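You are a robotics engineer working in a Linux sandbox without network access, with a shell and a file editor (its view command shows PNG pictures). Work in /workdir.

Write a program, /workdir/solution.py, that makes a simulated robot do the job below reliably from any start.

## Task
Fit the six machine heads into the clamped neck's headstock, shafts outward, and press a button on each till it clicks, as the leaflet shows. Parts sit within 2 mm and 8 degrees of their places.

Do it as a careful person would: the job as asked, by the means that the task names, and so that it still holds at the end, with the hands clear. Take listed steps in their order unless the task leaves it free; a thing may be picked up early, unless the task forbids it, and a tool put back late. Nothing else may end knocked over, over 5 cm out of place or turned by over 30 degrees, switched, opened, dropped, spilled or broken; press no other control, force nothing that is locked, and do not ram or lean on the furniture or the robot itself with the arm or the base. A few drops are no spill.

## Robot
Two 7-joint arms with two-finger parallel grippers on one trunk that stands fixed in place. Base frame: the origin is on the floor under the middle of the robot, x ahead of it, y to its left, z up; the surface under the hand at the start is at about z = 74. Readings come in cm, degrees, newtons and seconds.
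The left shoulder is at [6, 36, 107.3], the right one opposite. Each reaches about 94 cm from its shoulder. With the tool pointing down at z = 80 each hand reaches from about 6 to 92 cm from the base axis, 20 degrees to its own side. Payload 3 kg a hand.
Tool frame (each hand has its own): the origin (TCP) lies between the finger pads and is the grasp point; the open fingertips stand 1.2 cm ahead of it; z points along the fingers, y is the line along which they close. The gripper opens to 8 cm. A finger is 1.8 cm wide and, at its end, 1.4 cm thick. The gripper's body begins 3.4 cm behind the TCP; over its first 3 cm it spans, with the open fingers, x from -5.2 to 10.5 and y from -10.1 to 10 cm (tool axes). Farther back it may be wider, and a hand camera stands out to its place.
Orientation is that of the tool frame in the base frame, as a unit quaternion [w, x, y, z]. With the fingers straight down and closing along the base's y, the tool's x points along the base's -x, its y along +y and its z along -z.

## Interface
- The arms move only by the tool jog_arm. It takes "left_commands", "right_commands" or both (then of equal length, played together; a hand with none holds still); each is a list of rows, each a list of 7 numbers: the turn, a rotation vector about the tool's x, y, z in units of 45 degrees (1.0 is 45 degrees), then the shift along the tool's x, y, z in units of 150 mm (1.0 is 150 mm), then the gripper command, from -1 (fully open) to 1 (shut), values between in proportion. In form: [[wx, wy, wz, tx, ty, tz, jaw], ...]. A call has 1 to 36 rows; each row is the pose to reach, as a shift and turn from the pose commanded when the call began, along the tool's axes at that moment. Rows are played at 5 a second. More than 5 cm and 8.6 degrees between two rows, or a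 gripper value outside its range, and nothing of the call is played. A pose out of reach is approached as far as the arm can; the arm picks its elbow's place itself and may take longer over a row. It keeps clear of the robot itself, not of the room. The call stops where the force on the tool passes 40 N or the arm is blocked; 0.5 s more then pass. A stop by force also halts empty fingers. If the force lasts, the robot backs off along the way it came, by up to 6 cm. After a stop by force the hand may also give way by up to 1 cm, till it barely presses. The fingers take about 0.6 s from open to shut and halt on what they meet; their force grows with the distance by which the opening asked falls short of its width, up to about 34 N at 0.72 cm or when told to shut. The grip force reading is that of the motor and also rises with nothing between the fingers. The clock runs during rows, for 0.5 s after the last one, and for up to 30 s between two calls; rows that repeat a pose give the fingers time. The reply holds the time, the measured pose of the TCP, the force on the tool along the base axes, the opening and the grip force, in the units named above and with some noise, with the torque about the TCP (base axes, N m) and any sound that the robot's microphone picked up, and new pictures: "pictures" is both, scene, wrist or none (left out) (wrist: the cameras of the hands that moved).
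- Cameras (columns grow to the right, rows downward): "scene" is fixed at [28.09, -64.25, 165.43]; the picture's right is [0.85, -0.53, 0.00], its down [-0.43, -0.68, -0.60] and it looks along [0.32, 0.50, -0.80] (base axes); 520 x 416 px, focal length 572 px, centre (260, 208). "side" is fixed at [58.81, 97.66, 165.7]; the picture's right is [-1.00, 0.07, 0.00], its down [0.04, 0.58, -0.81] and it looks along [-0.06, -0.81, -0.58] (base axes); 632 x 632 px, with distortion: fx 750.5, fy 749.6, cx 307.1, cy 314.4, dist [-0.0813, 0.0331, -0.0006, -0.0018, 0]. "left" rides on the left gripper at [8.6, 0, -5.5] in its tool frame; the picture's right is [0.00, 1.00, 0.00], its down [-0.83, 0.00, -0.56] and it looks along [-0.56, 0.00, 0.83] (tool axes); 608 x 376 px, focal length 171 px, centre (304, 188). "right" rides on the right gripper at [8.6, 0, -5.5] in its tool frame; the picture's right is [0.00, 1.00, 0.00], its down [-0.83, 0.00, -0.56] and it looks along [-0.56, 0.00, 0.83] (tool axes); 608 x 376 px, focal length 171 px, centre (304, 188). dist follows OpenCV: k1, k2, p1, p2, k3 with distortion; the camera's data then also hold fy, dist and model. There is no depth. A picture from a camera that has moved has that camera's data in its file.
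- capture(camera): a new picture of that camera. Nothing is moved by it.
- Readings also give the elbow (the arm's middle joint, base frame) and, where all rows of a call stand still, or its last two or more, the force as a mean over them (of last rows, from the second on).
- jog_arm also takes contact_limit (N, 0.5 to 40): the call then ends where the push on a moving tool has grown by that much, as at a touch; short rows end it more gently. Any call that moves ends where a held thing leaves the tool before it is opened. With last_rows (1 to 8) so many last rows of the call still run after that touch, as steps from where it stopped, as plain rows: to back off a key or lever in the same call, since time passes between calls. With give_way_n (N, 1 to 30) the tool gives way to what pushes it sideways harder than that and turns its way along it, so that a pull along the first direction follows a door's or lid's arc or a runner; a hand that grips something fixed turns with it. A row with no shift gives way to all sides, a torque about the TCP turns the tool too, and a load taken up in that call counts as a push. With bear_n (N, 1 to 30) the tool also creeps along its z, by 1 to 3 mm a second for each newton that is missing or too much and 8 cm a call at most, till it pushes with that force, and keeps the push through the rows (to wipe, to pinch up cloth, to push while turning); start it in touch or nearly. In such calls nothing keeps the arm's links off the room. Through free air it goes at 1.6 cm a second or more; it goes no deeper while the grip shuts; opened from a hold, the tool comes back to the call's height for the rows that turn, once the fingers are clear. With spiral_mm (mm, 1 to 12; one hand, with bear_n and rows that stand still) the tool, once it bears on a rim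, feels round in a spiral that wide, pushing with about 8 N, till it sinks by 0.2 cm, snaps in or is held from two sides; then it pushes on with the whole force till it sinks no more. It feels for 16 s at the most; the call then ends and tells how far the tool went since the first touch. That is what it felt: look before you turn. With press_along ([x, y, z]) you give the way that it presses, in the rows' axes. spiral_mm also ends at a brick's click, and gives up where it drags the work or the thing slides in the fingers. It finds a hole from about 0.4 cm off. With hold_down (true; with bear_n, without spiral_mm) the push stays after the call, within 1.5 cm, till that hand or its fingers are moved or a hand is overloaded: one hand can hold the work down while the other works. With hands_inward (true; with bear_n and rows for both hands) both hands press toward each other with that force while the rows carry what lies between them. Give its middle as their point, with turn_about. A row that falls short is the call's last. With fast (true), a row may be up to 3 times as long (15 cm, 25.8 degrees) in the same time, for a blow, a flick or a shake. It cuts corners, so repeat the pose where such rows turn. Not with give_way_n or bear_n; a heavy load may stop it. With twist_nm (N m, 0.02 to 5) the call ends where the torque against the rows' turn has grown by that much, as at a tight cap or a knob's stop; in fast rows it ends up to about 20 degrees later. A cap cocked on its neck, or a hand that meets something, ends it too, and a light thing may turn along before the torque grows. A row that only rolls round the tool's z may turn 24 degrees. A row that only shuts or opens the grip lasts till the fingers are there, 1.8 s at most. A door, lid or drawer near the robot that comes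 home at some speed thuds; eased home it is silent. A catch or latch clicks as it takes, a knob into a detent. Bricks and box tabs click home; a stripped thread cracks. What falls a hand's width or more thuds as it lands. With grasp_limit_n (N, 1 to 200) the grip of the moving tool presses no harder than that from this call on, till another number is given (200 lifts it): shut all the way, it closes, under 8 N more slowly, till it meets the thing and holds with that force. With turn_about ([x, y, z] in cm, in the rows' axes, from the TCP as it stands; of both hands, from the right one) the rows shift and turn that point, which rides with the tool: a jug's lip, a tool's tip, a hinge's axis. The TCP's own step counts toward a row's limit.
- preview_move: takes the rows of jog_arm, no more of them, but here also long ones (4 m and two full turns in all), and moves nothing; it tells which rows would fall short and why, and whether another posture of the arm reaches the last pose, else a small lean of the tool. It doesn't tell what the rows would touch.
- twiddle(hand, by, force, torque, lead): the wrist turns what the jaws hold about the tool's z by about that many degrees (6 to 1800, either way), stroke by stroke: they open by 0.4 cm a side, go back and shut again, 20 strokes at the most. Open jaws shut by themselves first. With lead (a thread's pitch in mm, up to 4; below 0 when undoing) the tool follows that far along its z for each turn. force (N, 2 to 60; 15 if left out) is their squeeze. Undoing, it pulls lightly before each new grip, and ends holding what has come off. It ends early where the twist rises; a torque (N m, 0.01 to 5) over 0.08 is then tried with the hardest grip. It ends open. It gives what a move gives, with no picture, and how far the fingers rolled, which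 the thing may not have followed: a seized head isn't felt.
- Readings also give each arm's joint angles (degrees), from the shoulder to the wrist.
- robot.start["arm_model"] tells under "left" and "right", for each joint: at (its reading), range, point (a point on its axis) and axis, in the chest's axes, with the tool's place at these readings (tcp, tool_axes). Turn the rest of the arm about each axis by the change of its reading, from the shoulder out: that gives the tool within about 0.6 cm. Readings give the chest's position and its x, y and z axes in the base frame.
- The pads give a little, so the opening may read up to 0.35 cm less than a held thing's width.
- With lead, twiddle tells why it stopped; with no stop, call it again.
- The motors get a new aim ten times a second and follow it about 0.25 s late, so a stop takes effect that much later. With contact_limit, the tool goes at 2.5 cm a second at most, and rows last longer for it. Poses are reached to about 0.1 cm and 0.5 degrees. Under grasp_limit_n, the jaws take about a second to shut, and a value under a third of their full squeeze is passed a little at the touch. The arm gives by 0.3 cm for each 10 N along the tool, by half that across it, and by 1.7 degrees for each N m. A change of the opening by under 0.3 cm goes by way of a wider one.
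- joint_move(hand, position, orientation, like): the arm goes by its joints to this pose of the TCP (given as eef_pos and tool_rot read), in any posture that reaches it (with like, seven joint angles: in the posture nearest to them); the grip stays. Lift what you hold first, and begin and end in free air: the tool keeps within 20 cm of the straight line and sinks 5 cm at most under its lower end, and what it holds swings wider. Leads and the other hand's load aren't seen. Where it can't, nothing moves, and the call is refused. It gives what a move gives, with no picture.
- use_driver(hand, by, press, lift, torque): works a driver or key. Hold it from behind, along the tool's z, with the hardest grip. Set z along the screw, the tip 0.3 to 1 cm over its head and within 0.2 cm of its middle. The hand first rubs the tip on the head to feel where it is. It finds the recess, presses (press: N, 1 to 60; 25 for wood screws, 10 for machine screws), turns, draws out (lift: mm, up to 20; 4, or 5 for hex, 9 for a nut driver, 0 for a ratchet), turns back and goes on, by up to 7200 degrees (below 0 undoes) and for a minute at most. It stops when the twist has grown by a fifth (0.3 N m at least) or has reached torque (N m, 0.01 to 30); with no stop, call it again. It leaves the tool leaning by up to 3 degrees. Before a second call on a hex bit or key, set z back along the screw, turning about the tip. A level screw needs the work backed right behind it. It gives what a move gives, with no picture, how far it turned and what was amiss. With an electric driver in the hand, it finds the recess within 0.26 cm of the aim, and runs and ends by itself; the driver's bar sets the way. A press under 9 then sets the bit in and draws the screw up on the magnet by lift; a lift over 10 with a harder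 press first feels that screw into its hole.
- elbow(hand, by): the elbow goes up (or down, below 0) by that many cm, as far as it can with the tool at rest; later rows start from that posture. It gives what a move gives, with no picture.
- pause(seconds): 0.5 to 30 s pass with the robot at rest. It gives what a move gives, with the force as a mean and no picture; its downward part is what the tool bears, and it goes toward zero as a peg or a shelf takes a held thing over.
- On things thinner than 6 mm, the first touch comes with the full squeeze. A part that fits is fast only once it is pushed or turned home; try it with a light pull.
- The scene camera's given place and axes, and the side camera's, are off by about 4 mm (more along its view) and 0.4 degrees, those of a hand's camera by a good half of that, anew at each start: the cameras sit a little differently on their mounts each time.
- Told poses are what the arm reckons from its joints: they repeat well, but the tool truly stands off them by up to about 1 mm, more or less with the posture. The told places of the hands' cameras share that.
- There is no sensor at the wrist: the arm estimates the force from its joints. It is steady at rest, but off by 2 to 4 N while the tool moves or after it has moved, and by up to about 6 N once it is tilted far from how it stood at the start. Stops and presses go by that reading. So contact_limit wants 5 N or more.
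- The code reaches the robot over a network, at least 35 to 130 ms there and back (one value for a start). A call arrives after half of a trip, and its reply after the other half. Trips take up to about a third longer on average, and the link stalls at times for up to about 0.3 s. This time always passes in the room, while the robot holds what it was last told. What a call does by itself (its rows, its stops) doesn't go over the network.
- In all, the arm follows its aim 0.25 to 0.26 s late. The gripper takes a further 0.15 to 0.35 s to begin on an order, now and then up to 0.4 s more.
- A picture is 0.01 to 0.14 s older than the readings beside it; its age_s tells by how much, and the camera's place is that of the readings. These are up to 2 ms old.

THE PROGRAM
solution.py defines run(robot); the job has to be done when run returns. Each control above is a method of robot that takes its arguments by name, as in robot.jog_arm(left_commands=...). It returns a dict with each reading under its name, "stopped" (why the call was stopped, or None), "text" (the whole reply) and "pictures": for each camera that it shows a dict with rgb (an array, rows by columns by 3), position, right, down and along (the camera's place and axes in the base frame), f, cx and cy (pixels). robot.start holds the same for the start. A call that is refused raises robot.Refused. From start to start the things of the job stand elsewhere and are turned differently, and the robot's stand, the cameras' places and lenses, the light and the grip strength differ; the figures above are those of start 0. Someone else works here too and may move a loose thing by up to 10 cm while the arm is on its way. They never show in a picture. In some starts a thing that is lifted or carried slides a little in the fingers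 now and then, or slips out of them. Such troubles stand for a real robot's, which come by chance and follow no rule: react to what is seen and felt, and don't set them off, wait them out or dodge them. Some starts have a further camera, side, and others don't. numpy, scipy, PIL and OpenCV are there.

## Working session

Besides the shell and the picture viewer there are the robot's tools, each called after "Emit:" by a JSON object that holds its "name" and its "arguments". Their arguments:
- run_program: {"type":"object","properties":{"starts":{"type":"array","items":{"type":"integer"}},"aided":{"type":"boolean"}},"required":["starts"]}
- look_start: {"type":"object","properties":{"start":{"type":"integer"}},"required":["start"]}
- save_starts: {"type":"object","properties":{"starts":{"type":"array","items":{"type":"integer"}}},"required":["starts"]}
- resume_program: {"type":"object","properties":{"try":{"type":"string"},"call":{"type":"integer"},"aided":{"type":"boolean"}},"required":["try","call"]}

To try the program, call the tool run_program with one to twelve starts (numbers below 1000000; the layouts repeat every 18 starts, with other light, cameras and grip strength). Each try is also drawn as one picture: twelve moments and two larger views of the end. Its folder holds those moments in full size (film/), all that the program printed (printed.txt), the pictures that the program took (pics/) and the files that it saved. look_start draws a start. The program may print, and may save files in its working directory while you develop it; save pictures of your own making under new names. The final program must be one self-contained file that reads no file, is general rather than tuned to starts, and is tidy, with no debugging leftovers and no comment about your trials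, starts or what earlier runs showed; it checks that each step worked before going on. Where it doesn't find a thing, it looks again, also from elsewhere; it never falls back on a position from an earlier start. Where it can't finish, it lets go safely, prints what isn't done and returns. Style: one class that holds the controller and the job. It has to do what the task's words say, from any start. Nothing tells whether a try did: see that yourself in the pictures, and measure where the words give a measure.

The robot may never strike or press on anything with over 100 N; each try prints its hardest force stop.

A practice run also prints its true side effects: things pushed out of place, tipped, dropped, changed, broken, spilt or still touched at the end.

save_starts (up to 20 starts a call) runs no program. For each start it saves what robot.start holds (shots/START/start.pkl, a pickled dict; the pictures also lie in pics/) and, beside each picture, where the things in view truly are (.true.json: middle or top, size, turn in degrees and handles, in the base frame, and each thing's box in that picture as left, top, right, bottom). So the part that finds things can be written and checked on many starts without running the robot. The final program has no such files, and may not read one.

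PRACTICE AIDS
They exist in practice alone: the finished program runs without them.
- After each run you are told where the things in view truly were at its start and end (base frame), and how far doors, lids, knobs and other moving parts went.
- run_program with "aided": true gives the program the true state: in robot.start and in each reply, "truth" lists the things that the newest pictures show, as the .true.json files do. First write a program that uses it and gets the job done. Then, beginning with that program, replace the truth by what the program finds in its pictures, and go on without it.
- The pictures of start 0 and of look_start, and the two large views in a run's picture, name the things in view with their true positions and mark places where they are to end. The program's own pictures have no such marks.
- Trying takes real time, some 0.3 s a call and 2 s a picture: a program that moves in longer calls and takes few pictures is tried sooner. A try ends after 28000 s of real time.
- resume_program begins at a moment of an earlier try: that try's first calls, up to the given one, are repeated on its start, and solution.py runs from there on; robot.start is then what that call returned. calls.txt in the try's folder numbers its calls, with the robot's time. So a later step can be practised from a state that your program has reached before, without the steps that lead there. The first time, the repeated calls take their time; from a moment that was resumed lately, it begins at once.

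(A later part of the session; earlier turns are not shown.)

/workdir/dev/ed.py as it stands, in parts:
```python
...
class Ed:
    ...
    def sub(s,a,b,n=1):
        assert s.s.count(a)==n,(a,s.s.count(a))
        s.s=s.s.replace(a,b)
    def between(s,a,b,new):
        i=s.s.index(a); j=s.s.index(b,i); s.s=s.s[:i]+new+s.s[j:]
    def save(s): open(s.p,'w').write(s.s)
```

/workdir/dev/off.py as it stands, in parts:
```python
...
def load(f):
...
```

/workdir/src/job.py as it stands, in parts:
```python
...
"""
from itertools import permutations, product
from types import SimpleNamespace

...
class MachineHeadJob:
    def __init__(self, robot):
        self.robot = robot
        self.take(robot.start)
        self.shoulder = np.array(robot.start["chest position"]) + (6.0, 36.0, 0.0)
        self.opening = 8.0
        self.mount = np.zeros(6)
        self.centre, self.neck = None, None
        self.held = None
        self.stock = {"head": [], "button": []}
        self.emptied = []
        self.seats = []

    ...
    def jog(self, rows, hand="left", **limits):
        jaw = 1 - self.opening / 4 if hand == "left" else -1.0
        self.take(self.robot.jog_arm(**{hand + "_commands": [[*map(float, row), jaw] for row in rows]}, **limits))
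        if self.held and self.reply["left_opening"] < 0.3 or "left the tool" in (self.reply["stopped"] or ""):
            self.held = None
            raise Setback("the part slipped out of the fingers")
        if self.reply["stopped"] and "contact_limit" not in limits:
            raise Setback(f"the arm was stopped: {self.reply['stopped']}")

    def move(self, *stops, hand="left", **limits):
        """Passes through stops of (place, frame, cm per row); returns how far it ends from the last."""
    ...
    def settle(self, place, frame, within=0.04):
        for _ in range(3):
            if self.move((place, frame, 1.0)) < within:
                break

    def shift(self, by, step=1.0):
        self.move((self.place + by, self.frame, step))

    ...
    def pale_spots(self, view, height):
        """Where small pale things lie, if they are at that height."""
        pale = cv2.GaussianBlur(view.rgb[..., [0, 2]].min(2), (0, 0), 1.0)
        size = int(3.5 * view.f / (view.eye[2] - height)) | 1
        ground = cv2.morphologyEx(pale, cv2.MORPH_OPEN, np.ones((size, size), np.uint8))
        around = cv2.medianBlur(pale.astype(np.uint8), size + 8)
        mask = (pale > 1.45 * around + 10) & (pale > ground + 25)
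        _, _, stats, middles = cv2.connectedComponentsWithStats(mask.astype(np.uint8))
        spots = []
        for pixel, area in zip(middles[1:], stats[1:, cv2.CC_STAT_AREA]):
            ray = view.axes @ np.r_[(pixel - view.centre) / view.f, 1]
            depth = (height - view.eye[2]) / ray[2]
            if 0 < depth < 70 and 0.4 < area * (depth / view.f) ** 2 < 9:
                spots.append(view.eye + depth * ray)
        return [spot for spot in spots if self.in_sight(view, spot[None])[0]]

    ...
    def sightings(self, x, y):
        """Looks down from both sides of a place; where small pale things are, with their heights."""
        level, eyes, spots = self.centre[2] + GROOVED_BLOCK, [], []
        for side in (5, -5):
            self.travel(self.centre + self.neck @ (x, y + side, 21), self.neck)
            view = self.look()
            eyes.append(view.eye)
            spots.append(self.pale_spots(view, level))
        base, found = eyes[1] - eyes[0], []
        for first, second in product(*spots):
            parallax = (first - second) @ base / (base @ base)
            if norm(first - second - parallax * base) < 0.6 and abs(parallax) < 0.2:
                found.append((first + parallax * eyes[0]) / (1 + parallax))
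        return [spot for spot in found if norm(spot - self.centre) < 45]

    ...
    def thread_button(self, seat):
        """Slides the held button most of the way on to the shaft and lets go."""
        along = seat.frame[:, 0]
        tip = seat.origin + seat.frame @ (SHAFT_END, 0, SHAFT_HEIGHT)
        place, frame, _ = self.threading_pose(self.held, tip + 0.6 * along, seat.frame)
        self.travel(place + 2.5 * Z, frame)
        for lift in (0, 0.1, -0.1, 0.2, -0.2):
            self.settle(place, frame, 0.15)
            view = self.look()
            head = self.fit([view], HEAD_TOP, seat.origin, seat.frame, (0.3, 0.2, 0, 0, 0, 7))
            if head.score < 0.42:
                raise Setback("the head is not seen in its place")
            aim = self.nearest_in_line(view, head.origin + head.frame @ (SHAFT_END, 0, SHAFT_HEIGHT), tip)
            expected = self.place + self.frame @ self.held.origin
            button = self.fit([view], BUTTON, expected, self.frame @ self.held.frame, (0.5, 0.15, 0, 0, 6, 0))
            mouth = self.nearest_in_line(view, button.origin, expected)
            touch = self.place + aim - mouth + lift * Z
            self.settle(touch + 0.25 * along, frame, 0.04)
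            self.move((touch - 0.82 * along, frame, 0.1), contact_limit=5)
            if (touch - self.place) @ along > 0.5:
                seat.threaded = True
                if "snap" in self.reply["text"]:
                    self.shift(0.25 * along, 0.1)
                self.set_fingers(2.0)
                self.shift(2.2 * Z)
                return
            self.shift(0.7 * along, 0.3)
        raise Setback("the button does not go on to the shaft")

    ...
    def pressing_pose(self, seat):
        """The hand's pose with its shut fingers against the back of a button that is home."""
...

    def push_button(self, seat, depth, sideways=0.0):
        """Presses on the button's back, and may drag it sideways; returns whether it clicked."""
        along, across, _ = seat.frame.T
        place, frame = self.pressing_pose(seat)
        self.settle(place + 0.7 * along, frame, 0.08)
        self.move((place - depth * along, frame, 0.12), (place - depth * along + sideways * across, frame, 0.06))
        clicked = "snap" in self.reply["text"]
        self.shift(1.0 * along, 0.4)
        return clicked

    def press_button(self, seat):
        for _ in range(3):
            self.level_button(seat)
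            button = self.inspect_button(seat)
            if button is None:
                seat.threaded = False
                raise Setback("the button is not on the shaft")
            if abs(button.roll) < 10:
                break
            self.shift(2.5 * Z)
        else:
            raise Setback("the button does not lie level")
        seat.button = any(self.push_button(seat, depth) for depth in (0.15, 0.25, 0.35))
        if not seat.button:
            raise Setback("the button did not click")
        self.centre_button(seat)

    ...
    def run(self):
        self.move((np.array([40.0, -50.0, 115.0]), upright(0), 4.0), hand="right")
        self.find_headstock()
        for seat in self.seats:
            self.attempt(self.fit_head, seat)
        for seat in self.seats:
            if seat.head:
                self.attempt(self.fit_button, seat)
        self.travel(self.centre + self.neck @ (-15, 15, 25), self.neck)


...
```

```bash
cd /workdir && cat dev/hooks.py dev/build.sh dev/log.sh dev/full.sh dev/ed.py dev/off.py dev/lay.py
```

```text
# ======================= dev hooks =======================
import pickle as _pk, sys as _sys, time as _time, traceback as _tb
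np.set_printoptions(precision=2, suppress=True, linewidth=200)
class Dev(MachineHeadJob):
    n = 0; truth = None; calls = 0
    def take(self, reply):
        if reply.get('truth'): self.truth = reply['truth']
        return super().take(reply)
    def who(self):
        f = _sys._getframe(2); names = []
        while f and len(names) < 2:
            if f.f_code.co_name not in ('move', 'jog', 'look', 'w', '<genexpr>', 'fit', 'fit_turned'): names.append(f.f_code.co_name)
            f = f.f_back
        return '<'.join(names)
    def jog(self, rows, hand='left', **limits):
        try: super().jog(rows, hand, **limits)
        finally:
            self.calls += 1
            r = self.reply
            extra = [l for l in r['text'].split('\n') if l and not l.startswith(('left_', 'right_', 'chest', 't:', 'left joints', 'right joints'))]
            print(f"  j{self.calls} t{r['t']:.0f} {self.who()} n{len(rows)}", self.place, angles(self.frame).round(1), 'F', np.round(r.get('left_mean force', r['left_force']), 1), 'op', r['left_opening'], r['stopped'] or '', extra or '')
            w = self.who()
            if any(k in w for k in ('thread_button', 'level_button', 'push_button')) and getattr(self, 'seat', None): print('      true', w.split('<')[0], self.near(self.seat, 'button'))
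    def move(self, *stops, **kw):
        e = super().move(*stops, **kw)
        if kw.get('hand', 'left') == 'left': print('      miss', self.place - stops[-1][0])
        return e
    def look(self):
        cap = self.robot.capture; box = {}
        class R:
            def capture(_, **kw): box['r'] = cap(**kw); return box['r']
        real, self.robot = self.robot, R()
        try: v = super().look()
        finally: self.robot = real
        self.calls += 1
        if box['r'].get('truth'): self.truth = box['r']['truth']
        self.n += 1; v.name = f'v{self.n:03d}_{self.who().split("<")[0]}'
        d = {k: x for k, x in vars(v).items() if k not in ('edges', 'sharp', 'wide', 'rgb')}
        d.update(rgb=v.rgb.astype(np.uint8), truth=self.truth, held=self.held, centre_=self.centre, neck=self.neck, mount=self.mount)
        _pk.dump(d, open(v.name + '.pkl', 'wb')); print('  LOOK', v.name, 'call', self.calls)
        return v
    def versus(self, solids, f):
        head = any(solids[0] is s for s in HEAD)
        if not self.truth: return ''
        c = f.origin + f.frame @ ((.89, 0, -.63) if head else (1.1, 0, 0))
        ts = [t for t in self.truth if ('head' if head else 'button') in t['name']]
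        if not ts: return ''
        t = min(ts, key=lambda t: norm(t['centre'] - c))
        return f"| est-true {(c - t['centre']) @ upright(angles(f.frame)[0])} yaw {(angles(f.frame)[0] - t['yaw'] - 90 + 90) % 180 - 90:.0f} tilt {t['tilt']} span {t['foot_top_z'][1] - t['foot_top_z'][0]:.1f}"
    def fit(self, view, solids, *a, **k):
        f = super().fit(view, solids, *a, **k)
        if _sys._getframe(1).f_code.co_name != '<genexpr>': print('  FIT', self.who(), f'{f.score:.2f}', f.change, self.versus(solids, f))
        return f
    def fit_turned(self, view, solids, *a, **k):
        f = super().fit_turned(view, solids, *a, **k)
        if len(view) == 2 and len(a[2]) == 2: print('  FLIP', [round(float(super(Dev, self).fit_turned(view, solids, a[0], a[1], (y,), *a[3:], **k).merit), 2) for y in a[2]])
        print('  FITT', self.who(), f'{f.score:.2f}', f.change, angles(f.frame).round(1), self.versus(solids, f))
        return f
    def button_on_shaft(self, seat):
        b = super().button_on_shaft(seat); print('  SHAFT', seat.name, b and {k: round(float(x), 2) for k, x in vars(b).items()}, self.near(seat, 'button')); return b
    def near(self, seat, name):
        ts = [t for t in self.truth or [] if name in t['name'] and norm(t['centre'] - seat.origin - seat.frame[:, 0] * (3.4 if name == 'button' else .9)) < 2.5]
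        return [((t['centre'] - seat.origin) @ seat.frame, t['yaw'], t['tilt'], t['foot_top_z']) for t in ts]
    def hole_pattern(self, *a, **k):
        r = super().hole_pattern(*a, **k); print('HOLES', r); return r
    def adjust(self, *a):
        r = super().adjust(*a); print('NECK', r[0][:4], r[0][4:7], np.degrees(r[0][7:10]), r[0][10:], round(r[1], 2)); return r
    def sightings(self, *a):
        r = super().sightings(*a); print('SIGHT', [p.round(1).tolist() for p in r]); return r
    def survey(self, kind, *a):
        r = super().survey(kind, *a); print('SURVEY', kind.name, [(p.origin.round(1).tolist(), round(angles(p.frame)[0])) for p in r]); return r
    def attempt(self, step, seat, *a, **k):
        self.seat = seat; print('STEP', step.__name__, seat.name, 'call', self.calls); return super().attempt(step, seat, *a, **k)
def run(robot):
    job = Dev(robot)
    try: job.run()
    except Exception: print('CRASH', _tb.format_exc())
    print('END', [(int(s.head), int(s.button)) for s in job.seats], 't', job.reply['t'], 'cpu', round(_time.process_time()))
    print('\n' * 3000)
cd /workdir; cat src/job.py dev/hooks.py > solution.py; python3 -c "import solution"; rm -rf __pycache__
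# compact log: sh dev/log.sh run [pattern]
grep -v '^$' /workdir/runs/$1/printed.txt | grep -v '^  j\|^      miss\|LOOK' | cut -c1-190
# joined log between two patterns: sh dev/full.sh run from to
grep -v '^$' /workdir/runs/$1/printed.txt | sed -n "/$2/,/$3/p" | awk '/^      (miss|true)/{printf " %s", $0; next}{printf "\n%s", $0}' | sed 's/  */ /g; s/array//g; s/left hand out of reach, approached as far as the arm can/OOR/' | cut -c1-${4:-230}
import re
P='/workdir/src/job.py'
class Ed:
    def __init__(s,p=P): s.p=p; s.s=open(p).read()
    def sub(s,a,b,n=1):
        assert s.s.count(a)==n,(a,s.s.count(a))
        s.s=s.s.replace(a,b)
    def between(s,a,b,new):
        i=s.s.index(a); j=s.s.index(b,i); s.s=s.s[:i]+new+s.s[j:]
    def save(s): open(s.p,'w').write(s.s)
"""offline helpers for the pkl views of dev/hooks.py"""
import sys, pickle, glob, importlib.util
import numpy as np, cv2
sys.path.insert(0,'/workdir/src')
sys.dont_write_bytecode=True
from job import *
np.set_printoptions(precision=2, suppress=True, linewidth=200)
def load(f):
    d=pickle.load(open(f,'rb'))
    J=MachineHeadJob.__new__(MachineHeadJob)
    J.place,J.frame,J.mount,J.centre,J.neck,J.held=d['place'],d['frame'],d['mount'],d['centre_'],d['neck'],d['held']
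    J.reply={'left_opening':d['opening']}; J.shoulder=np.array([6,36,107.3]); J.opening=d['opening']
    eye,axes=d['told']
    pic=dict(rgb=d['rgb'],f=d['f'],cx=d['centre'][0]+.5,cy=d['centre'][1]+.5,position=eye,right=axes[:,0],down=axes[:,1],along=axes[:,2])
    J.robot=SimpleNamespace(capture=lambda **k:{'pictures':{'left':pic}})
    v=J.look(); v.truth=d['truth']; v.name=f.split('/')[-2][-8:]+'/'+f.split('/')[-1][:-4]
    if J.centre is not None:
        J.seats=[SimpleNamespace(name=str(k),origin=J.centre+J.neck@h,frame=J.neck@upright(0 if h[0]>0 else 180)) for k,h in enumerate(HOLES)]
    return J,v
def seat_near(J): return min(J.seats,key=lambda s:norm(s.origin+3*s.frame[:,0]-J.place))
def draw(J,v,items,at,half=45,s=4,txt=''):
    c=J.project(v,np.asarray(at,float)).round().astype(int); x0,y0=c-half
    im=cv2.warpAffine(v.rgb,np.array([[s,0,-x0*s+(s-1)/2],[0,s,-y0*s+(s-1)/2]],float),(2*half*s,2*half*s),flags=cv2.INTER_CUBIC).clip(0,255).astype(np.uint8)
    T=lambda uv:((uv-(x0,y0))*s+(s-1)/2).round().astype(np.int32)
    for solids,f,*fl in items:
        for u in T(J.project(v,f.origin+J.outline(v,solids,f.origin,f.frame,fl[0] if fl else 0)[0]@f.frame.T)): cv2.circle(im,tuple(map(int,u)),1,(0,255,255),-1)
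    for k,t in enumerate((v.name+'\n'+txt).split('\n')): cv2.putText(im,t,(3,12+13*k),0,.42,(255,255,0),1)
    return im
def sheet(ims,cols,out='/workdir/view/a.png'):
    ims=ims+[0*ims[0]]*(-len(ims)%cols)
    cv2.imwrite(out,np.vstack([np.hstack(ims[i:i+cols]) for i in range(0,len(ims),cols)])[...,::-1])
def tnear(v,name,p,r=3):
    return [t for t in v.truth or [] if name in t['name'] and norm(np.array(t['centre'])-p)<r]
from off import *
import pickle
def layout(k):
    st=pickle.load(open(f'/workdir/shots/{k}/start.pkl','rb'))
    import json
    T={}
    for f in glob.glob(f'/workdir/shots/{k}/pics/*.true.json'):
        d=json.load(open(f))
        for t in d.get('things',[]): T[(t['name'],tuple(t['centre']))]=t
    T=list(T.values())
    J=MachineHeadJob.__new__(MachineHeadJob); J.shoulder=np.array([6,36,107.3])
    p=st['pictures']['scene']
    axes=np.stack([p['right'],p['down'],p['along']],1)
    return J,T,st
if __name__=='__main__':
    J,T,st=layout(12)
    print(set(t['name'] for t in T))
```

```bash
cd /workdir && ls runs/ && ls runs/015_start6 | head -20 && grep -n "stopped\|40 N\|force" runs/015_start6/printed.txt | head -20; grep -v '^$' runs/015_start6/printed.txt | grep -n "STEP\|hole " | cut -c1-200
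```

```text
002_start0
003_start0
004_start0
005_start0
006_start0
007_start0
008_start0
009_start0
009_start1
009_start2
009_start3
010_start10
010_start11
010_start12
010_start13
010_start14
010_start15
010_start4
010_start5
010_start6
010_start7
010_start8
010_start9
011_start0
012_start0
013_start1
014_start0
014_start1
014_start11
014_start12
015_start11
015_start12
015_start17
015_start6
calls.txt
film
film.png
pics
printed.txt
solution.py
v001_find_headstock.pkl
v002_find_headstock.pkl
v003_find_headstock.pkl
v004_find_headstock.pkl
v005_find_headstock.pkl
v006_find_headstock.pkl
v007_sightings.pkl
v008_sightings.pkl
v009_sightings.pkl
v010_sightings.pkl
v011_sightings.pkl
v012_sightings.pkl
v013_sightings.pkl
v014_sightings.pkl
234:  j123 t197 lower_head<insert_head n13 [ 58.39 -17.    82.81] [-180.6   -0.2    0.2] F [ 1.5 -1.3  1.8] op 1.79 stopped in row 11 (left hand): the force on the tool changed by as much as was asked; the commanded pose now lies on the row's line, as far along as the tool got ["stopped in row 11 (left hand): the force on the tool changed by as much as was asked; the commanded pose now lies on the row's line, as far along as the tool got"]
499:  j235 t392 push_button<press_button n10 [ 68.66 -12.83  81.82] [ 0.4 -0.3 -2.3] F [0.4 0.1 0.1] op 0.0 stopped in row 9 (left hand): the force on the tool passed its limit at 40 N (the readings are from after the stop); the commanded pose is now the measured one ['heard: snap', 'stops so far: 1, the hardest at 40 N', 'stopped in row 9 (left hand): the force on the tool passed its limit at 40 N (the readings are from after the stop); the commanded pose is now the measured one']
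501:far hole 3: the arm was stopped: stopped in row 9 (left hand): the force on the tool passed its limit at 40 N (the readings are from after the stop); the commanded pose is now the measured one
502:  j236 t394 shift<attempt n6 [ 68.6  -12.82  85.77] [ 0.3 -0.2 -2.3] F [ 0.6 -0.6  0.2] op 0.0  ['stops so far: 1, the hardest at 40 N']
504:  j237 t396 settle<level_button n5 [ 67.02 -10.59  83.95] [ 0.3 -0.2 -0. ] F [ 2.1 -1.1  0.6] op 0.0  ['stops so far: 1, the hardest at 40 N']
507:  j238 t401 level_button<press_button n26 [ 67.07 -12.98  83.3 ] [-0.2  0.2 -0.3] F [ 3.2 -0.3  1.4] op 0.0  ['stops so far: 1, the hardest at 40 N']
510:  j239 t402 travel<inspect_button n2 [ 69.4  -12.85  83.88] [ 0.3 -0.2 -1.4] F [ 1.9 -2.4  0.3] op 0.0  ['stops so far: 1, the hardest at 40 N']
512:  j240 t404 inspect_button<press_button n5 [ 69.5  -12.9   81.71] [ 0.2  0.2 -2.5] F [ 0.  -0.9  0.1] op 0.0  ['stops so far: 1, the hardest at 40 N']
517:  j242 t405 settle<push_button n2 [ 69.17 -12.83  81.7 ] [ 0.3 -0.1 -2.1] F [ 0.4  1.6 -0.3] op 0.0  ['stops so far: 1, the hardest at 40 N']
520:  j243 t408 push_button<press_button n10 [ 68.42 -12.91  81.77] [ 0.3  0.1 -1.8] F [ 3.6 -0.6  0.2] op 0.0  ['stops so far: 1, the hardest at 40 N']
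523:  j244 t409 shift<push_button n4 [ 69.27 -12.89  81.72] [ 0.3  0.2 -1.8] F [ 1.7 -0.2  0. ] op 0.0  ['stops so far: 1, the hardest at 40 N']
526:  j245 t410 settle<push_button n2 [ 69.19 -12.99  81.75] [ 0.2 -0.2 -2.1] F [ 2.7 -1.   0.8] op 0.0  ['stops so far: 1, the hardest at 40 N']
529:  j246 t411 settle<push_button n2 [ 69.22 -12.82  81.75] [ 0.2 -0.2 -2.1] F [ 1.7 -1.4  0.7] op 0.0  ['stops so far: 1, the hardest at 40 N']
532:  j247 t412 settle<push_button n2 [ 69.14 -12.9   81.61] [ 0.3  0.2 -1.8] F [ 0.7 -1.1  0.4] op 0.0  ['stops so far: 1, the hardest at 40 N']
535:  j248 t415 push_button<press_button n10 [ 68.42 -12.81  81.83] [-0.1 -0.2 -1.8] F [5.5 0.3 2.5] op 0.0  ['stops so far: 1, the hardest at 40 N']
538:  j249 t416 shift<push_button n4 [ 69.22 -12.88  81.79] [-0.1 -0.  -1.8] F [ 0.6 -0.2  1.1] op 0.0  ['stops so far: 1, the hardest at 40 N']
541:  j250 t417 settle<push_button n2 [ 69.18 -12.88  81.74] [ 0.3 -0.1 -2.5] F [ 0.6 -0.1  1.8] op 0.0  ['stops so far: 1, the hardest at 40 N']
544:  j251 t420 push_button<press_button n11 [ 68.38 -12.71  81.8 ] [ 0.5 -0.3 -1.7] F [ 6.9 -0.4  2.4] op 0.0  ['stops so far: 1, the hardest at 40 N']
547:  j252 t421 shift<push_button n4 [ 69.06 -12.86  81.58] [ 0.5  0.1 -1.7] F [ 1.5 -0.9  0.9] op 0.0  ['stops so far: 1, the hardest at 40 N']
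551:  j253 t423 shift<attempt n6 [ 69.11 -12.86  85.65] [ 0.3  0.  -1.8] F [ 0.3 -0.2  0.2] op 0.0  ['stops so far: 1, the hardest at 40 N']
22:STEP fit_head far hole 1 call 13
69:far hole 1: the head is no longer where it was
116:STEP fit_head far hole 2 call 62
146:STEP fit_head far hole 3 call 77
178:STEP fit_head near hole 1 call 93
209:STEP fit_head near hole 2 call 109
253:STEP fit_head near hole 3 call 133
285:STEP fit_button far hole 1 call 150
349:  SHAFT far hole 1 {'gap': 0.45, 'aside': -0.14, 'roll': -4.05} [(array([ 3.54, -0.19,  0.64]), 89.0, 90, [80.5, 81.3])]
361:  SHAFT far hole 1 {'gap': 0.23, 'aside': -0.1, 'roll': -2.78} [(array([ 3.34, -0.19,  0.64]), 89.0, 90, [80.5, 81.4])]
373:  SHAFT far hole 1 {'gap': 0.26, 'aside': -0.01, 'roll': -1.09} [(array([ 3.34, -0.09,  0.64]), 90.0, 90, [80.5, 81.4])]
376:STEP fit_button far hole 2 call 186
425:  SHAFT far hole 2 {'gap': 0.2, 'aside': -0.08, 'roll': -0.47} [(array([ 3.56, -0.09,  0.64]), 89.0, 90, [80.5, 81.3])]
437:  SHAFT far hole 2 {'gap': 0.07, 'aside': -0.03, 'roll': 0.15} [(array([ 3.36, -0.09,  0.64]), 90.0, 90, [80.5, 81.4])]
440:STEP fit_button far hole 3 call 211
495:  SHAFT far hole 3 {'gap': 0.09, 'aside': -0.14, 'roll': 0.15} [(array([ 3.57, -0.19,  0.64]), 87.0, 90, [80.5, 81.3])]
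501:far hole 3: the arm was stopped: stopped in row 9 (left hand): the force on the tool passed its limit at 40 N (the readings are from after the stop); the commanded pose is now the measured one
516:  SHAFT far hole 3 {'gap': 0.04, 'aside': -0.24, 'roll': -1.74} [(array([ 3.37, -0.19,  0.64]), 88.0, 90, [80.5, 81.4])]
550:far hole 3: the button did not click
565:  SHAFT far hole 3 {'gap': 0.06, 'aside': -0.11, 'roll': -1.43} [(array([ 3.47, -0.19,  0.64]), 89.0, 90, [80.5, 81.4])]
574:far hole 3: the arm was stopped: stopped in row 2 (left hand): the force on the tool passed its limit at 40 N (the readings are from after the stop); the commanded pose is now the measured one
577:STEP fit_button near hole 1 call 262
632:  SHAFT near hole 1 {'gap': 0.13, 'aside': -0.04, 'roll': -1.78} [(array([3.66, 0.04, 0.64]), 90.0, 90, [80.5, 81.3])]
644:  SHAFT near hole 1 {'gap': 0.04, 'aside': 0.03, 'roll': 5.04} [(array([3.46, 0.04, 0.64]), 90.0, 90, [80.5, 81.4])]
647:STEP fit_button near hole 2 call 289
717:  SHAFT near hole 2 {'gap': 0.29, 'aside': -0.14, 'roll': 1.46} [(array([ 3.74, -0.16,  0.64]), 88.0, 91, [80.5, 81.3])]
729:  SHAFT near hole 2 {'gap': 0.0, 'aside': -0.2, 'roll': -2.21} [(array([ 3.44, -0.16,  0.64]), 87.0, 90, [80.5, 81.4])]
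741:  SHAFT near hole 2 {'gap': 0.11, 'aside': 0.06, 'roll': 1.24} [(array([3.44, 0.04, 0.64]), 91.0, 90, [80.5, 81.4])]
744:STEP fit_button near hole 3 call 325
763:near hole 3: the part slipped out of the fingers
803:near hole 3: no button is in sight
842:near hole 3: no button is in sight
```

```bash
cd /workdir && grep -v '^$' runs/015_start6/printed.txt | sed -n '490,503p;562,578p' | cut -c1-260; grep -n "^ *2[3-6][0-9]" runs/015_start6/calls.txt | sed -n '1,40p' | cut -c1-220 | head -40
```

```text
      miss [-0.03  0.01  0.  ]
  j232 t389 inspect_button<press_button n5 [ 69.51 -12.91  81.74] [ 0.3 -0.2 -1.9] F [ 2.5 -0.4  0.4] op 0.0  
      miss [ 0.05 -0.03  0.03]
  LOOK v064_button_on_shaft call 233
  FIT button_on_shaft<button_on_shaft 0.71 [ 0.05 -0.02  0.    0.    0.   -1.73] | est-true [0.07 0.04 0.03] yaw 0 tilt 90 span 4.0
  SHAFT far hole 3 {'gap': 0.09, 'aside': -0.14, 'roll': 0.15} [(array([ 3.57, -0.19,  0.64]), 87.0, 90, [80.5, 81.3])]
  j234 t390 settle<push_button n2 [ 69.15 -12.86  81.73] [ 0.3 -0.2 -1.9] F [2.2 0.  1.2] op 0.0  
      true settle [(array([ 3.57, -0.19,  0.64]), 87.0, 90, [80.5, 81.3])]
      miss [-0.01  0.03  0.02]
  j235 t392 push_button<press_button n10 [ 68.66 -12.83  81.82] [ 0.4 -0.3 -2.3] F [0.4 0.1 0.1] op 0.0 stopped in row 9 (left hand): the force on the tool passed its limit at 40 N (the readings are from after the stop); the commanded pose is now the measured 
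      true push_button [(array([ 3.37, -0.29,  0.64]), 87.0, 90, [80.5, 81.4])]
far hole 3: the arm was stopped: stopped in row 9 (left hand): the force on the tool passed its limit at 40 N (the readings are from after the stop); the commanded pose is now the measured one
  j236 t394 shift<attempt n6 [ 68.6  -12.82  85.77] [ 0.3 -0.2 -2.3] F [ 0.6 -0.6  0.2] op 0.0  ['stops so far: 1, the hardest at 40 N']
      miss [-0.06  0.01 -0.05]
      miss [ 0.08 -0.02  0.12]
  LOOK v066_button_on_shaft call 258
  FIT button_on_shaft<button_on_shaft 0.73 [ 0.04 -0.03  0.    0.    0.   -1.22] | est-true [0.06 0.03 0.03] yaw 0 tilt 90 span 4.0
  SHAFT far hole 3 {'gap': 0.06, 'aside': -0.11, 'roll': -1.43} [(array([ 3.47, -0.19,  0.64]), 89.0, 90, [80.5, 81.4])]
  j259 t434 settle<push_button n2 [ 69.15 -12.93  81.67] [ 0.5  0.4 -2.1] F [0.9 1.6 0.8] op 0.0  ['stops so far: 1, the hardest at 40 N']
      true settle [(array([ 3.47, -0.19,  0.64]), 89.0, 90, [80.5, 81.4])]
      miss [-0.01 -0.04 -0.04]
  j260 t437 push_button<press_button n10 [ 68.39 -12.73  81.76] [ 0.2 -0.5 -2.1] F [ 4.5 -1.3  0. ] op 0.0  ['stops so far: 1, the hardest at 40 N']
      true push_button [(array([ 3.37, -0.09,  0.74]), 90.0, 89, [80.6, 81.5])]
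      miss [0.08 0.16 0.05]
  j261 t438 shift<push_button n4 [ 68.57 -12.79  81.76] [ 0.1 -0.7 -2.2] F [ 0.6 -0.3  1.2] op 0.0 stopped in row 2 (left hand): the force on the tool passed its limit at 40 N (the readings are from after the stop); the commanded pose is now the measured one [
      true shift [(array([ 3.37, -0.19,  0.64]), 89.0, 90, [80.5, 81.4])]
far hole 3: the arm was stopped: stopped in row 2 (left hand): the force on the tool passed its limit at 40 N (the readings are from after the stop); the commanded pose is now the measured one
  j262 t439 shift<attempt n6 [ 68.5  -12.8   85.77] [ 0.1 -0.7 -2.2] F [ 1.3 -0.3  0.4] op 0.0  ['stops so far: 2, the hardest at 40 N']
      miss [-0.07 -0.01  0.01]
STEP fit_button near hole 1 call 262
  j263 t445 travel<close_look n27 [68.06  4.87 83.91] [-121.1   -0.1    0.1] F [ 2.3 -0.2  0.2] op 2.21  ['stops so far: 2, the hardest at 40 N']
230:230 385.7 s jog_arm
231:231 387.0 s jog_arm
232:232 388.6 s jog_arm
233:233 388.7 s capture
234:234 389.9 s jog_arm
235:235 392.1 s jog_arm
236:236 393.9 s jog_arm
237:237 395.7 s jog_arm
238:238 401.4 s jog_arm
239:239 402.4 s jog_arm
240:240 403.9 s jog_arm
241:241 404.0 s capture
242:242 405.2 s jog_arm
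243:243 407.8 s jog_arm
244:244 409.2 s jog_arm
245:245 410.1 s jog_arm
246:246 411.1 s jog_arm
247:247 412.1 s jog_arm
248:248 414.6 s jog_arm
249:249 416.1 s jog_arm
250:250 417.1 s jog_arm
251:251 419.9 s jog_arm
252:252 421.3 s jog_arm
253:253 423.1 s jog_arm
254:254 424.6 s jog_arm
255:255 430.4 s jog_arm
256:256 431.3 s jog_arm
257:257 432.9 s jog_arm
258:258 433.0 s capture
259:259 434.2 s jog_arm
260:260 436.7 s jog_arm
261:261 437.6 s jog_arm
262:262 439.3 s jog_arm
263:263 445.3 s jog_arm
264:264 445.4 s capture
265:265 446.8 s jog_arm
266:266 446.9 s capture
267:267 448.5 s jog_arm
268:268 450.3 s jog_arm
269:269 451.6 s jog_arm
```

```bash
cd /workdir/dev && cat > e1.py <<'EOF'
from ed import Ed
e=Ed()
e.sub('''from itertools import permutations, product
''','''import re
from itertools import permutations, product
''')
e.sub('''        self.held = None
        self.stock =''','''        self.held = None
        self.clicked = False
        self.stock =''')
e.sub('''        if self.held and self.reply["left_opening"] < 0.3 or''','''        for sound in re.findall(r"\\b(snap|pop)\\b", self.reply["text"]):
            self.clicked = sound == "snap"
        if self.held and self.reply["left_opening"] < 0.3 or''')
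e.sub('''    def shift(self, by, step=1.0):
        self.move((self.place + by, self.frame, step))''','''    def shift(self, by, step=1.0, **limits):
        self.move((self.place + by, self.frame, step), **limits)''')
e.sub('''        _, _, stats, middles = cv2.connectedComponentsWithStats(mask.astype(np.uint8))''','''        mask = cv2.morphologyEx(mask.astype(np.uint8), cv2.MORPH_CLOSE, np.ones((size // 4 | 1,) * 2, np.uint8))
        _, _, stats, middles = cv2.connectedComponentsWithStats(mask)''')
e.sub('''parallax * base) < 0.6''','''parallax * base) < 0.9''')
e.sub('''                if "snap" in self.reply["text"]:
                    self.shift''','''                if self.clicked:
                    self.shift''')
e.sub('''        along = seat.frame[:, 0]
        tip =''','''        along, self.clicked = seat.frame[:, 0], False
        tip =''')
e.between('''    def push_button(''','''    def press_button''','''    def push_button(self, seat, depth, sideways=0.0):
        """Presses on the button's back, and may drag it sideways; returns whether it has clicked."""
        along, across, _ = seat.frame.T
        place, frame = self.pressing_pose(seat)
        self.settle(place + 0.7 * along, frame, 0.08)
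        self.move((place - depth * along, frame, 0.12), (place - depth * along + sideways * across, frame, 0.06),
                  contact_limit=25)
        self.move((place + 0.9 * along, frame, 0.4), contact_limit=25)
        return self.clicked

''')
e.sub('[40.0, -50.0, 115.0]','[24.0, -46.0, 113.0]')
e.save()
EOF
python3 e1.py && cat > sv.py <<'EOF'
from off import *
import sys
# offline check of sightings on pairs of saved views
for run in sys.argv[1:]:
    fs=sorted(glob.glob(f'/workdir/runs/{run}/v*_sightings.pkl'))
    for a,b in zip(fs[::2],fs[1::2]):
        J,v1=load(a); _,v2=load(b)
        vs=[v1,v2]; J.travel=lambda *a:None; J.look=lambda: vs.pop(0)
        s=J.sightings(0,0)
        T={(t['name'],tuple(t['centre'])) for v in (v1,v2) for t in v.truth}
        out=[]
        for p in s:
            n=min(T,key=lambda t:norm(np.array(t[1])[:2]-p[:2]) if ('head' in t[0] or 'button' in t[0]) else 99)
            d=norm(np.array(n[1])[:2]-p[:2])
            out.append(f"{n[0][-6:] if d<1.6 else '?'}{p.round(1).tolist() if d>1.6 else round(p[2],1)}")
        print(run,v1.name[-14:-10],' '.join(out))
EOF
python3 sv.py 015_start6 015_start11 015_start12 015_start17 | cut -c1-330
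```

```text
015_start6 v007 e head78.3 e head78.4 e head78.3 e head78.1 e head78.3 ?[56.9, -9.2, 75.8] e head78.1 button76.6 button77.1 button76.5 button76.7 button76.2 button77.4 ?[82.8, -46.8, 78.1]
015_start6 v009 e head78.1 e head78.1 e head77.9 e head78.2 e head78.1 ?[56.9, -9.3, 75.4] e head78.1 button76.6 button76.7 button76.8 button77.0 button77.3 ?[81.6, -45.7, 78.3] button77.3 ?[94.1, -5.1, 75.1]
015_start6 v011 e head78.3 ?[49.6, 13.2, 78.0] e head78.4 e head78.0 e head78.0 ?[57.1, -9.4, 75.4] e head78.3 ?[64.3, -9.4, 75.4] ?[64.8, -32.4, 79.7] button76.3 button76.7 button76.8 button76.4 button76.4 button76.6 ?[83.3, -46.8, 78.9]
015_start6 v013 e head78.4 e head78.4 e head78.5 e head78.2 e head78.2 ?[57.0, -9.0, 75.7] e head78.2 ?[58.8, -8.1, 75.7] button77.0 button76.8 button76.4 button76.4 ?[80.4, -8.7, 73.5] button77.2 button76.5
015_start6 v015 e head78.1 e head78.0 e head78.1 e head78.0 e head77.7 e head78.3 button77.4
015_start6 v019 e head78.4 e head78.3 e head78.2 e head78.0 e head78.2 ?[56.9, -9.2, 75.7] e head78.1 button76.7 button76.7 button77.2 button76.7 button77.2
015_start6 v021 e head78.1 e head78.3 e head78.2 e head77.8 e head78.0 e head78.2 button77.5 ?[82.7, -47.1, 77.7]
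015_start6 v048 ?[57.1, -9.3, 75.4] e head81.0 e head81.0 ?[64.2, -9.2, 75.6] button76.8 button76.9 button77.2 button76.4 button76.7 button76.5 ?[85.7, -51.6, 76.1]
015_start6 v081 button76.0 ?[57.1, -9.4, 75.2] ?[64.3, -9.3, 75.4] ?[84.5, -49.3, 77.3]
015_start6 v083 button76.1 ?[56.9, -9.3, 75.5] e head81.0 e head81.0 ?[84.6, -49.6, 76.4]
015_start6 v085 ?[57.2, -9.4, 75.4] ?[59.8, -20.9, 80.6] ?[59.8, -17.0, 80.6] ?[64.3, -9.4, 75.5] ?[64.8, -32.1, 79.8] ?[83.7, -48.0, 78.1] ?[96.6, -6.1, 73.4]
015_start6 v087 button76.2 ?[57.1, -9.3, 75.4] ?[59.6, -8.5, 75.2] ?[64.5, -9.5, 75.1] ?[77.7, -6.1, 76.2] ?[84.1, -48.7, 77.7] ?[94.5, -5.4, 75.2]
015_start6 v089 button75.9 ?[83.5, -47.7, 77.7]
015_start6 v091 button76.1 ?[57.1, -9.3, 75.4] ?[59.3, -8.4, 75.3] ?[64.2, -9.2, 75.6] ?[84.1, -48.5, 77.9]
015_start6 v093 button76.2 ?[56.8, -9.2, 75.7] e head80.6 ?[82.3, -46.3, 78.3]
015_start6 v095 ?[57.1, -9.5, 75.4] ?[59.8, -21.0, 80.5] ?[59.8, -17.0, 80.5] ?[64.4, -9.4, 75.5] ?[64.9, -32.4, 79.6] ?[83.6, -47.7, 78.3] ?[97.3, -6.2, 72.6]
015_start6 v097 button76.3 ?[57.1, -9.4, 75.4] ?[64.4, -9.3, 75.4] ?[77.2, -5.8, 76.7] ?[84.0, -48.6, 77.8] ?[93.9, -5.0, 75.7]
015_start6 v099 button75.8 ?[84.3, -48.6, 77.0]
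015_start11 v007 e head78.1 e head78.2 e head78.1 e head78.0 e head78.2 e head78.2 ?[62.1, -4.3, 75.0] button76.4 button76.8 button77.1 button77.0 button77.1 ?[87.0, -45.9, 72.4] button76.6 ?[84.4, -39.2, 78.9]
015_start11 v039 ?[62.1, -4.4, 75.0] button76.3 button76.6 button76.3 button76.4 button76.4 button77.7 ?[85.1, -39.9, 78.7]
015_start12 v007 e head78.3 e head78.4 e head78.3 e head78.2 e head78.3 e head78.3 ?[62.0, 0.8, 75.7] ?[69.1, 0.9, 75.9] button77.1 button76.9 button76.7 button76.7 button78.1 button78.6 ?[88.1, 15.0, 76.6]
015_start12 v034 ?[62.2, 0.6, 75.4] ?[69.3, 0.7, 75.5] button76.9 button76.9 button76.8 button76.6 button77.2 button77.5
015_start17 v007 e head78.0 e head78.0 e head77.9 e head78.0 e head77.8 e head77.9 ?[57.0, -4.5, 75.1] button76.6 button76.9 button76.7 button76.6 button76.3 button76.6 ?[78.8, 14.2, 76.9] ?[82.7, -28.0, 77.3]
015_start17 v035 ?[57.1, -4.4, 75.2] e head80.9 e head80.9 ?[64.2, -4.4, 75.3] button77.3 button76.5 button77.0 button77.2 button76.9 button76.8 ?[81.5, -26.6, 78.3]
```

```bash
cd /workdir && sh dev/log.sh 015_start6 | sed -n '1,40p' | cut -c1-330
```

```text
HOLES (np.float32(0.7071062), array([ 60.55, -16.25,  80.2 ]), np.float64(0.0))
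NECK [ 60.74 -16.93  80.26   0.22] [-0.35  0.23 -0.25] [ 0.17 -0.02 -0.34] [0.49] 0.1
STEP fit_head far hole 1 call 13
SIGHT [[47.7, 12.2, 78.3], [49.9, 7.5, 78.4], [52.3, 2.9, 78.3], [53.6, 15.2, 78.2], [55.9, 10.6, 78.3], [56.9, -9.1, 75.8], [70.0, 4.1, 76.6], [72.2, 8.4, 77.1], [74.7, 1.3, 76.6], [75.1, 1
SIGHT [[47.5, 12.2, 78.3], [49.8, 7.5, 78.2], [53.5, 15.2, 78.1], [56.9, -9.3, 75.4], [55.2, 10.4, 78.8], [58.6, 5.8, 77.5], [70.2, 4.1, 76.6], [72.4, 8.5, 76.8], [75.0, 12.9, 76.8], [74.0, 
SIGHT [[50.4, 7.7, 78.3], [49.6, 13.2, 78.0], [52.3, 2.8, 78.4], [53.7, 15.3, 78.1], [56.0, 10.6, 78.1], [57.1, -9.4, 75.4], [58.3, 5.9, 78.3], [64.3, -9.4, 75.4], [64.8, -32.4, 79.7], [70.1
SIGHT [[47.6, 12.2, 78.4], [52.2, 3.0, 78.5], [53.7, 15.2, 78.3], [56.1, 10.5, 78.1], [57.0, -9.0, 75.7], [58.4, 5.9, 78.2], [58.9, -8.1, 75.7], [69.8, 4.2, 77.0], [72.6, 8.6, 76.8], [74.9, 
SIGHT [[46.1, 11.6, 77.3], [47.8, 12.3, 78.3], [49.4, 7.2, 78.8], [51.7, 2.7, 78.4], [52.5, 15.0, 77.0], [53.5, 3.6, 78.3], [53.9, 15.6, 77.8], [55.2, 10.2, 78.7], [57.7, 5.7, 78.3], [59.7, 
SURVEY head [([45.8, 11.5, 77.3], 27), ([47.4, 12.2, 77.3], 27), ([52.1, 14.8, 77.3], 27), ([49.0, 7.0, 77.3], 27), ([54.8, 10.0, 77.3], 27), ([51.3, 2.5, 77.3], 27), ([57.4, 5.6, 77.3], 27)
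  FLIP [0.18, 0.6]
  FITT close_look<fetch 0.34 [-0.96  0.12  0.    0.    0.   -4.14] [-157.2    0.     0. ] | est-true [ 1.63 -0.02  0.03] yaw -3 tilt 90 span 3.9
  FITT close_look<fetch 0.34 [-0.96 -0.07  0.    0.    0.    8.42] [-156.7    0.     0. ] | est-true [ 1.64 -0.02  0.03] yaw -3 tilt 90 span 3.9
far hole 1: the head is no longer where it was
SIGHT [[47.7, 12.2, 78.3], [49.9, 7.5, 78.4], [53.7, 15.2, 78.1], [55.9, 10.6, 78.2], [56.9, -9.2, 75.8], [58.2, 5.9, 78.5], [70.0, 4.0, 76.7], [72.6, 8.5, 76.7], [74.1, 1.4, 77.2], [75.1, 1
SIGHT [[47.5, 12.2, 78.5], [49.6, 7.5, 78.6], [51.3, 2.7, 78.7], [53.5, 15.2, 78.0], [53.8, 3.6, 78.1], [55.2, 10.4, 78.9], [57.3, 5.7, 78.6], [59.6, 6.7, 78.4], [76.2, 5.7, 77.7], [82.7, -4
SURVEY head [([47.1, 12.0, 77.3], 24), ([53.2, 15.0, 77.3], 24), ([49.2, 7.4, 77.3], 24), ([54.8, 10.2, 77.3], 24), ([50.9, 2.5, 77.3], 24), ([57.0, 5.6, 77.3], 24)]
  FLIP [1.02, 0.57]
  FITT close_look<fetch 0.64 [ 0.25 -0.02  0.    0.    0.    1.71] [26.  0.  0.] | est-true [0.1  0.06 0.03] yaw -0 tilt 90 span 3.9
  FIT close_look<fetch 0.70 [-0.    0.01  0.    0.    0.    0.19] | est-true [0.1  0.07 0.03] yaw 0 tilt 90 span 3.9
  FITT head_in_hand<insert_head 0.46 [0.05 0.   0.28 0.   0.46 0.91] [ 1.2  0.5 -0.2] | est-true [0.11 0.04 0.03] yaw 1 tilt 90 span 3.9
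  FITT head_in_seat<true_head 0.62 [ 0.07 -0.01  0.    0.    0.   -1.17] [-0.9  0.   0. ] | est-true [0.12 0.05 0.03] yaw 0 tilt 90 span 4.0
STEP fit_head far hole 2 call 62
  FLIP [1.09, 0.62]
  FITT close_look<fetch 0.68 [ 0.32 -0.    0.    0.    0.    1.48] [25.7  0.   0. ] | est-true [ 0.09 -0.01  0.03] yaw -0 tilt 90 span 3.9
  FIT close_look<fetch 0.76 [-0.01  0.01  0.    0.    0.    0.37] | est-true [0.08 0.   0.03] yaw 0 tilt 90 span 3.9
  FITT head_in_hand<insert_head 0.40 [-0.02  0.    0.39  0.    1.39  0.86] [1.  1.4 0. ] | est-true [ 0.03 -0.02  0.13] yaw 1 tilt 90 span 4.0
  FITT head_in_seat<true_head 0.60 [ 0.03  0.01  0.    0.    0.   -0.08] [0.1 0.  0. ] | est-true [0.06 0.09 0.03] yaw 0 tilt 90 span 4.0
STEP fit_head far hole 3 call 77
  FLIP [1.07, 0.58]
  FITT close_look<fetch 0.65 [ 0.49 -0.12  0.    0.    0.    1.57] [25.8  0.   0. ] | est-true [0.13 0.   0.03] yaw -0 tilt 90 span 3.9
  FIT close_look<fetch 0.73 [-0.    0.02  0.    0.    0.    0.19] | est-true [0.12 0.02 0.03] yaw 0 tilt 90 span 3.9
  FITT head_in_hand<insert_head 0.41 [-0.04  0.    0.37  0.    1.37  1.55] [ 1.8  1.6 -0.3] | est-true [0.05 0.05 0.09] yaw 2 tilt 90 span 4.0
  FITT head_in_seat<true_head 0.57 [ 0.06  0.    0.    0.    0.   -1.41] [-1.2  0.   0. ] | est-true [0.07 0.06 0.03] yaw -0 tilt 90 span 4.0
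STEP fit_head near hole 1 call 93
  FLIP [1.01, 0.63]
  FITT close_look<fetch 0.63 [ 1.01 -0.14  0.    0.    0.    1.94] [26.2  0.   0. ] | est-true [0.12 0.02 0.03] yaw 0 tilt 90 span 3.9
  FIT close_look<fetch 0.70 [0.   0.03 0.   0.   0.   0.39] | est-true [0.12 0.05 0.03] yaw 1 tilt 90 span 3.9
  FITT head_in_hand<insert_head 0.42 [ 0.02  0.    0.27  0.    0.22 -0.13] [-180.4    0.3   -0.2] | est-true [ 0.08 -0.02  0.03] yaw 1 tilt 90 span 4.0
  FITT head_in_seat<true_head 0.59 [ 0.11  0.03  0.    0.    0.   -0.33] [-180.1    0.     0. ] | est-true [ 0.04 -0.03  0.03] yaw -0 tilt 90 span 3.9
STEP fit_head near hole 2 call 109
```

```bash
cd /workdir && sh dev/build.sh && df -h /workdir | tail -1 && du -sh runs
```

```text
/dev/vda        252G  2.9G   79G   4% /
1.4G	runs
```

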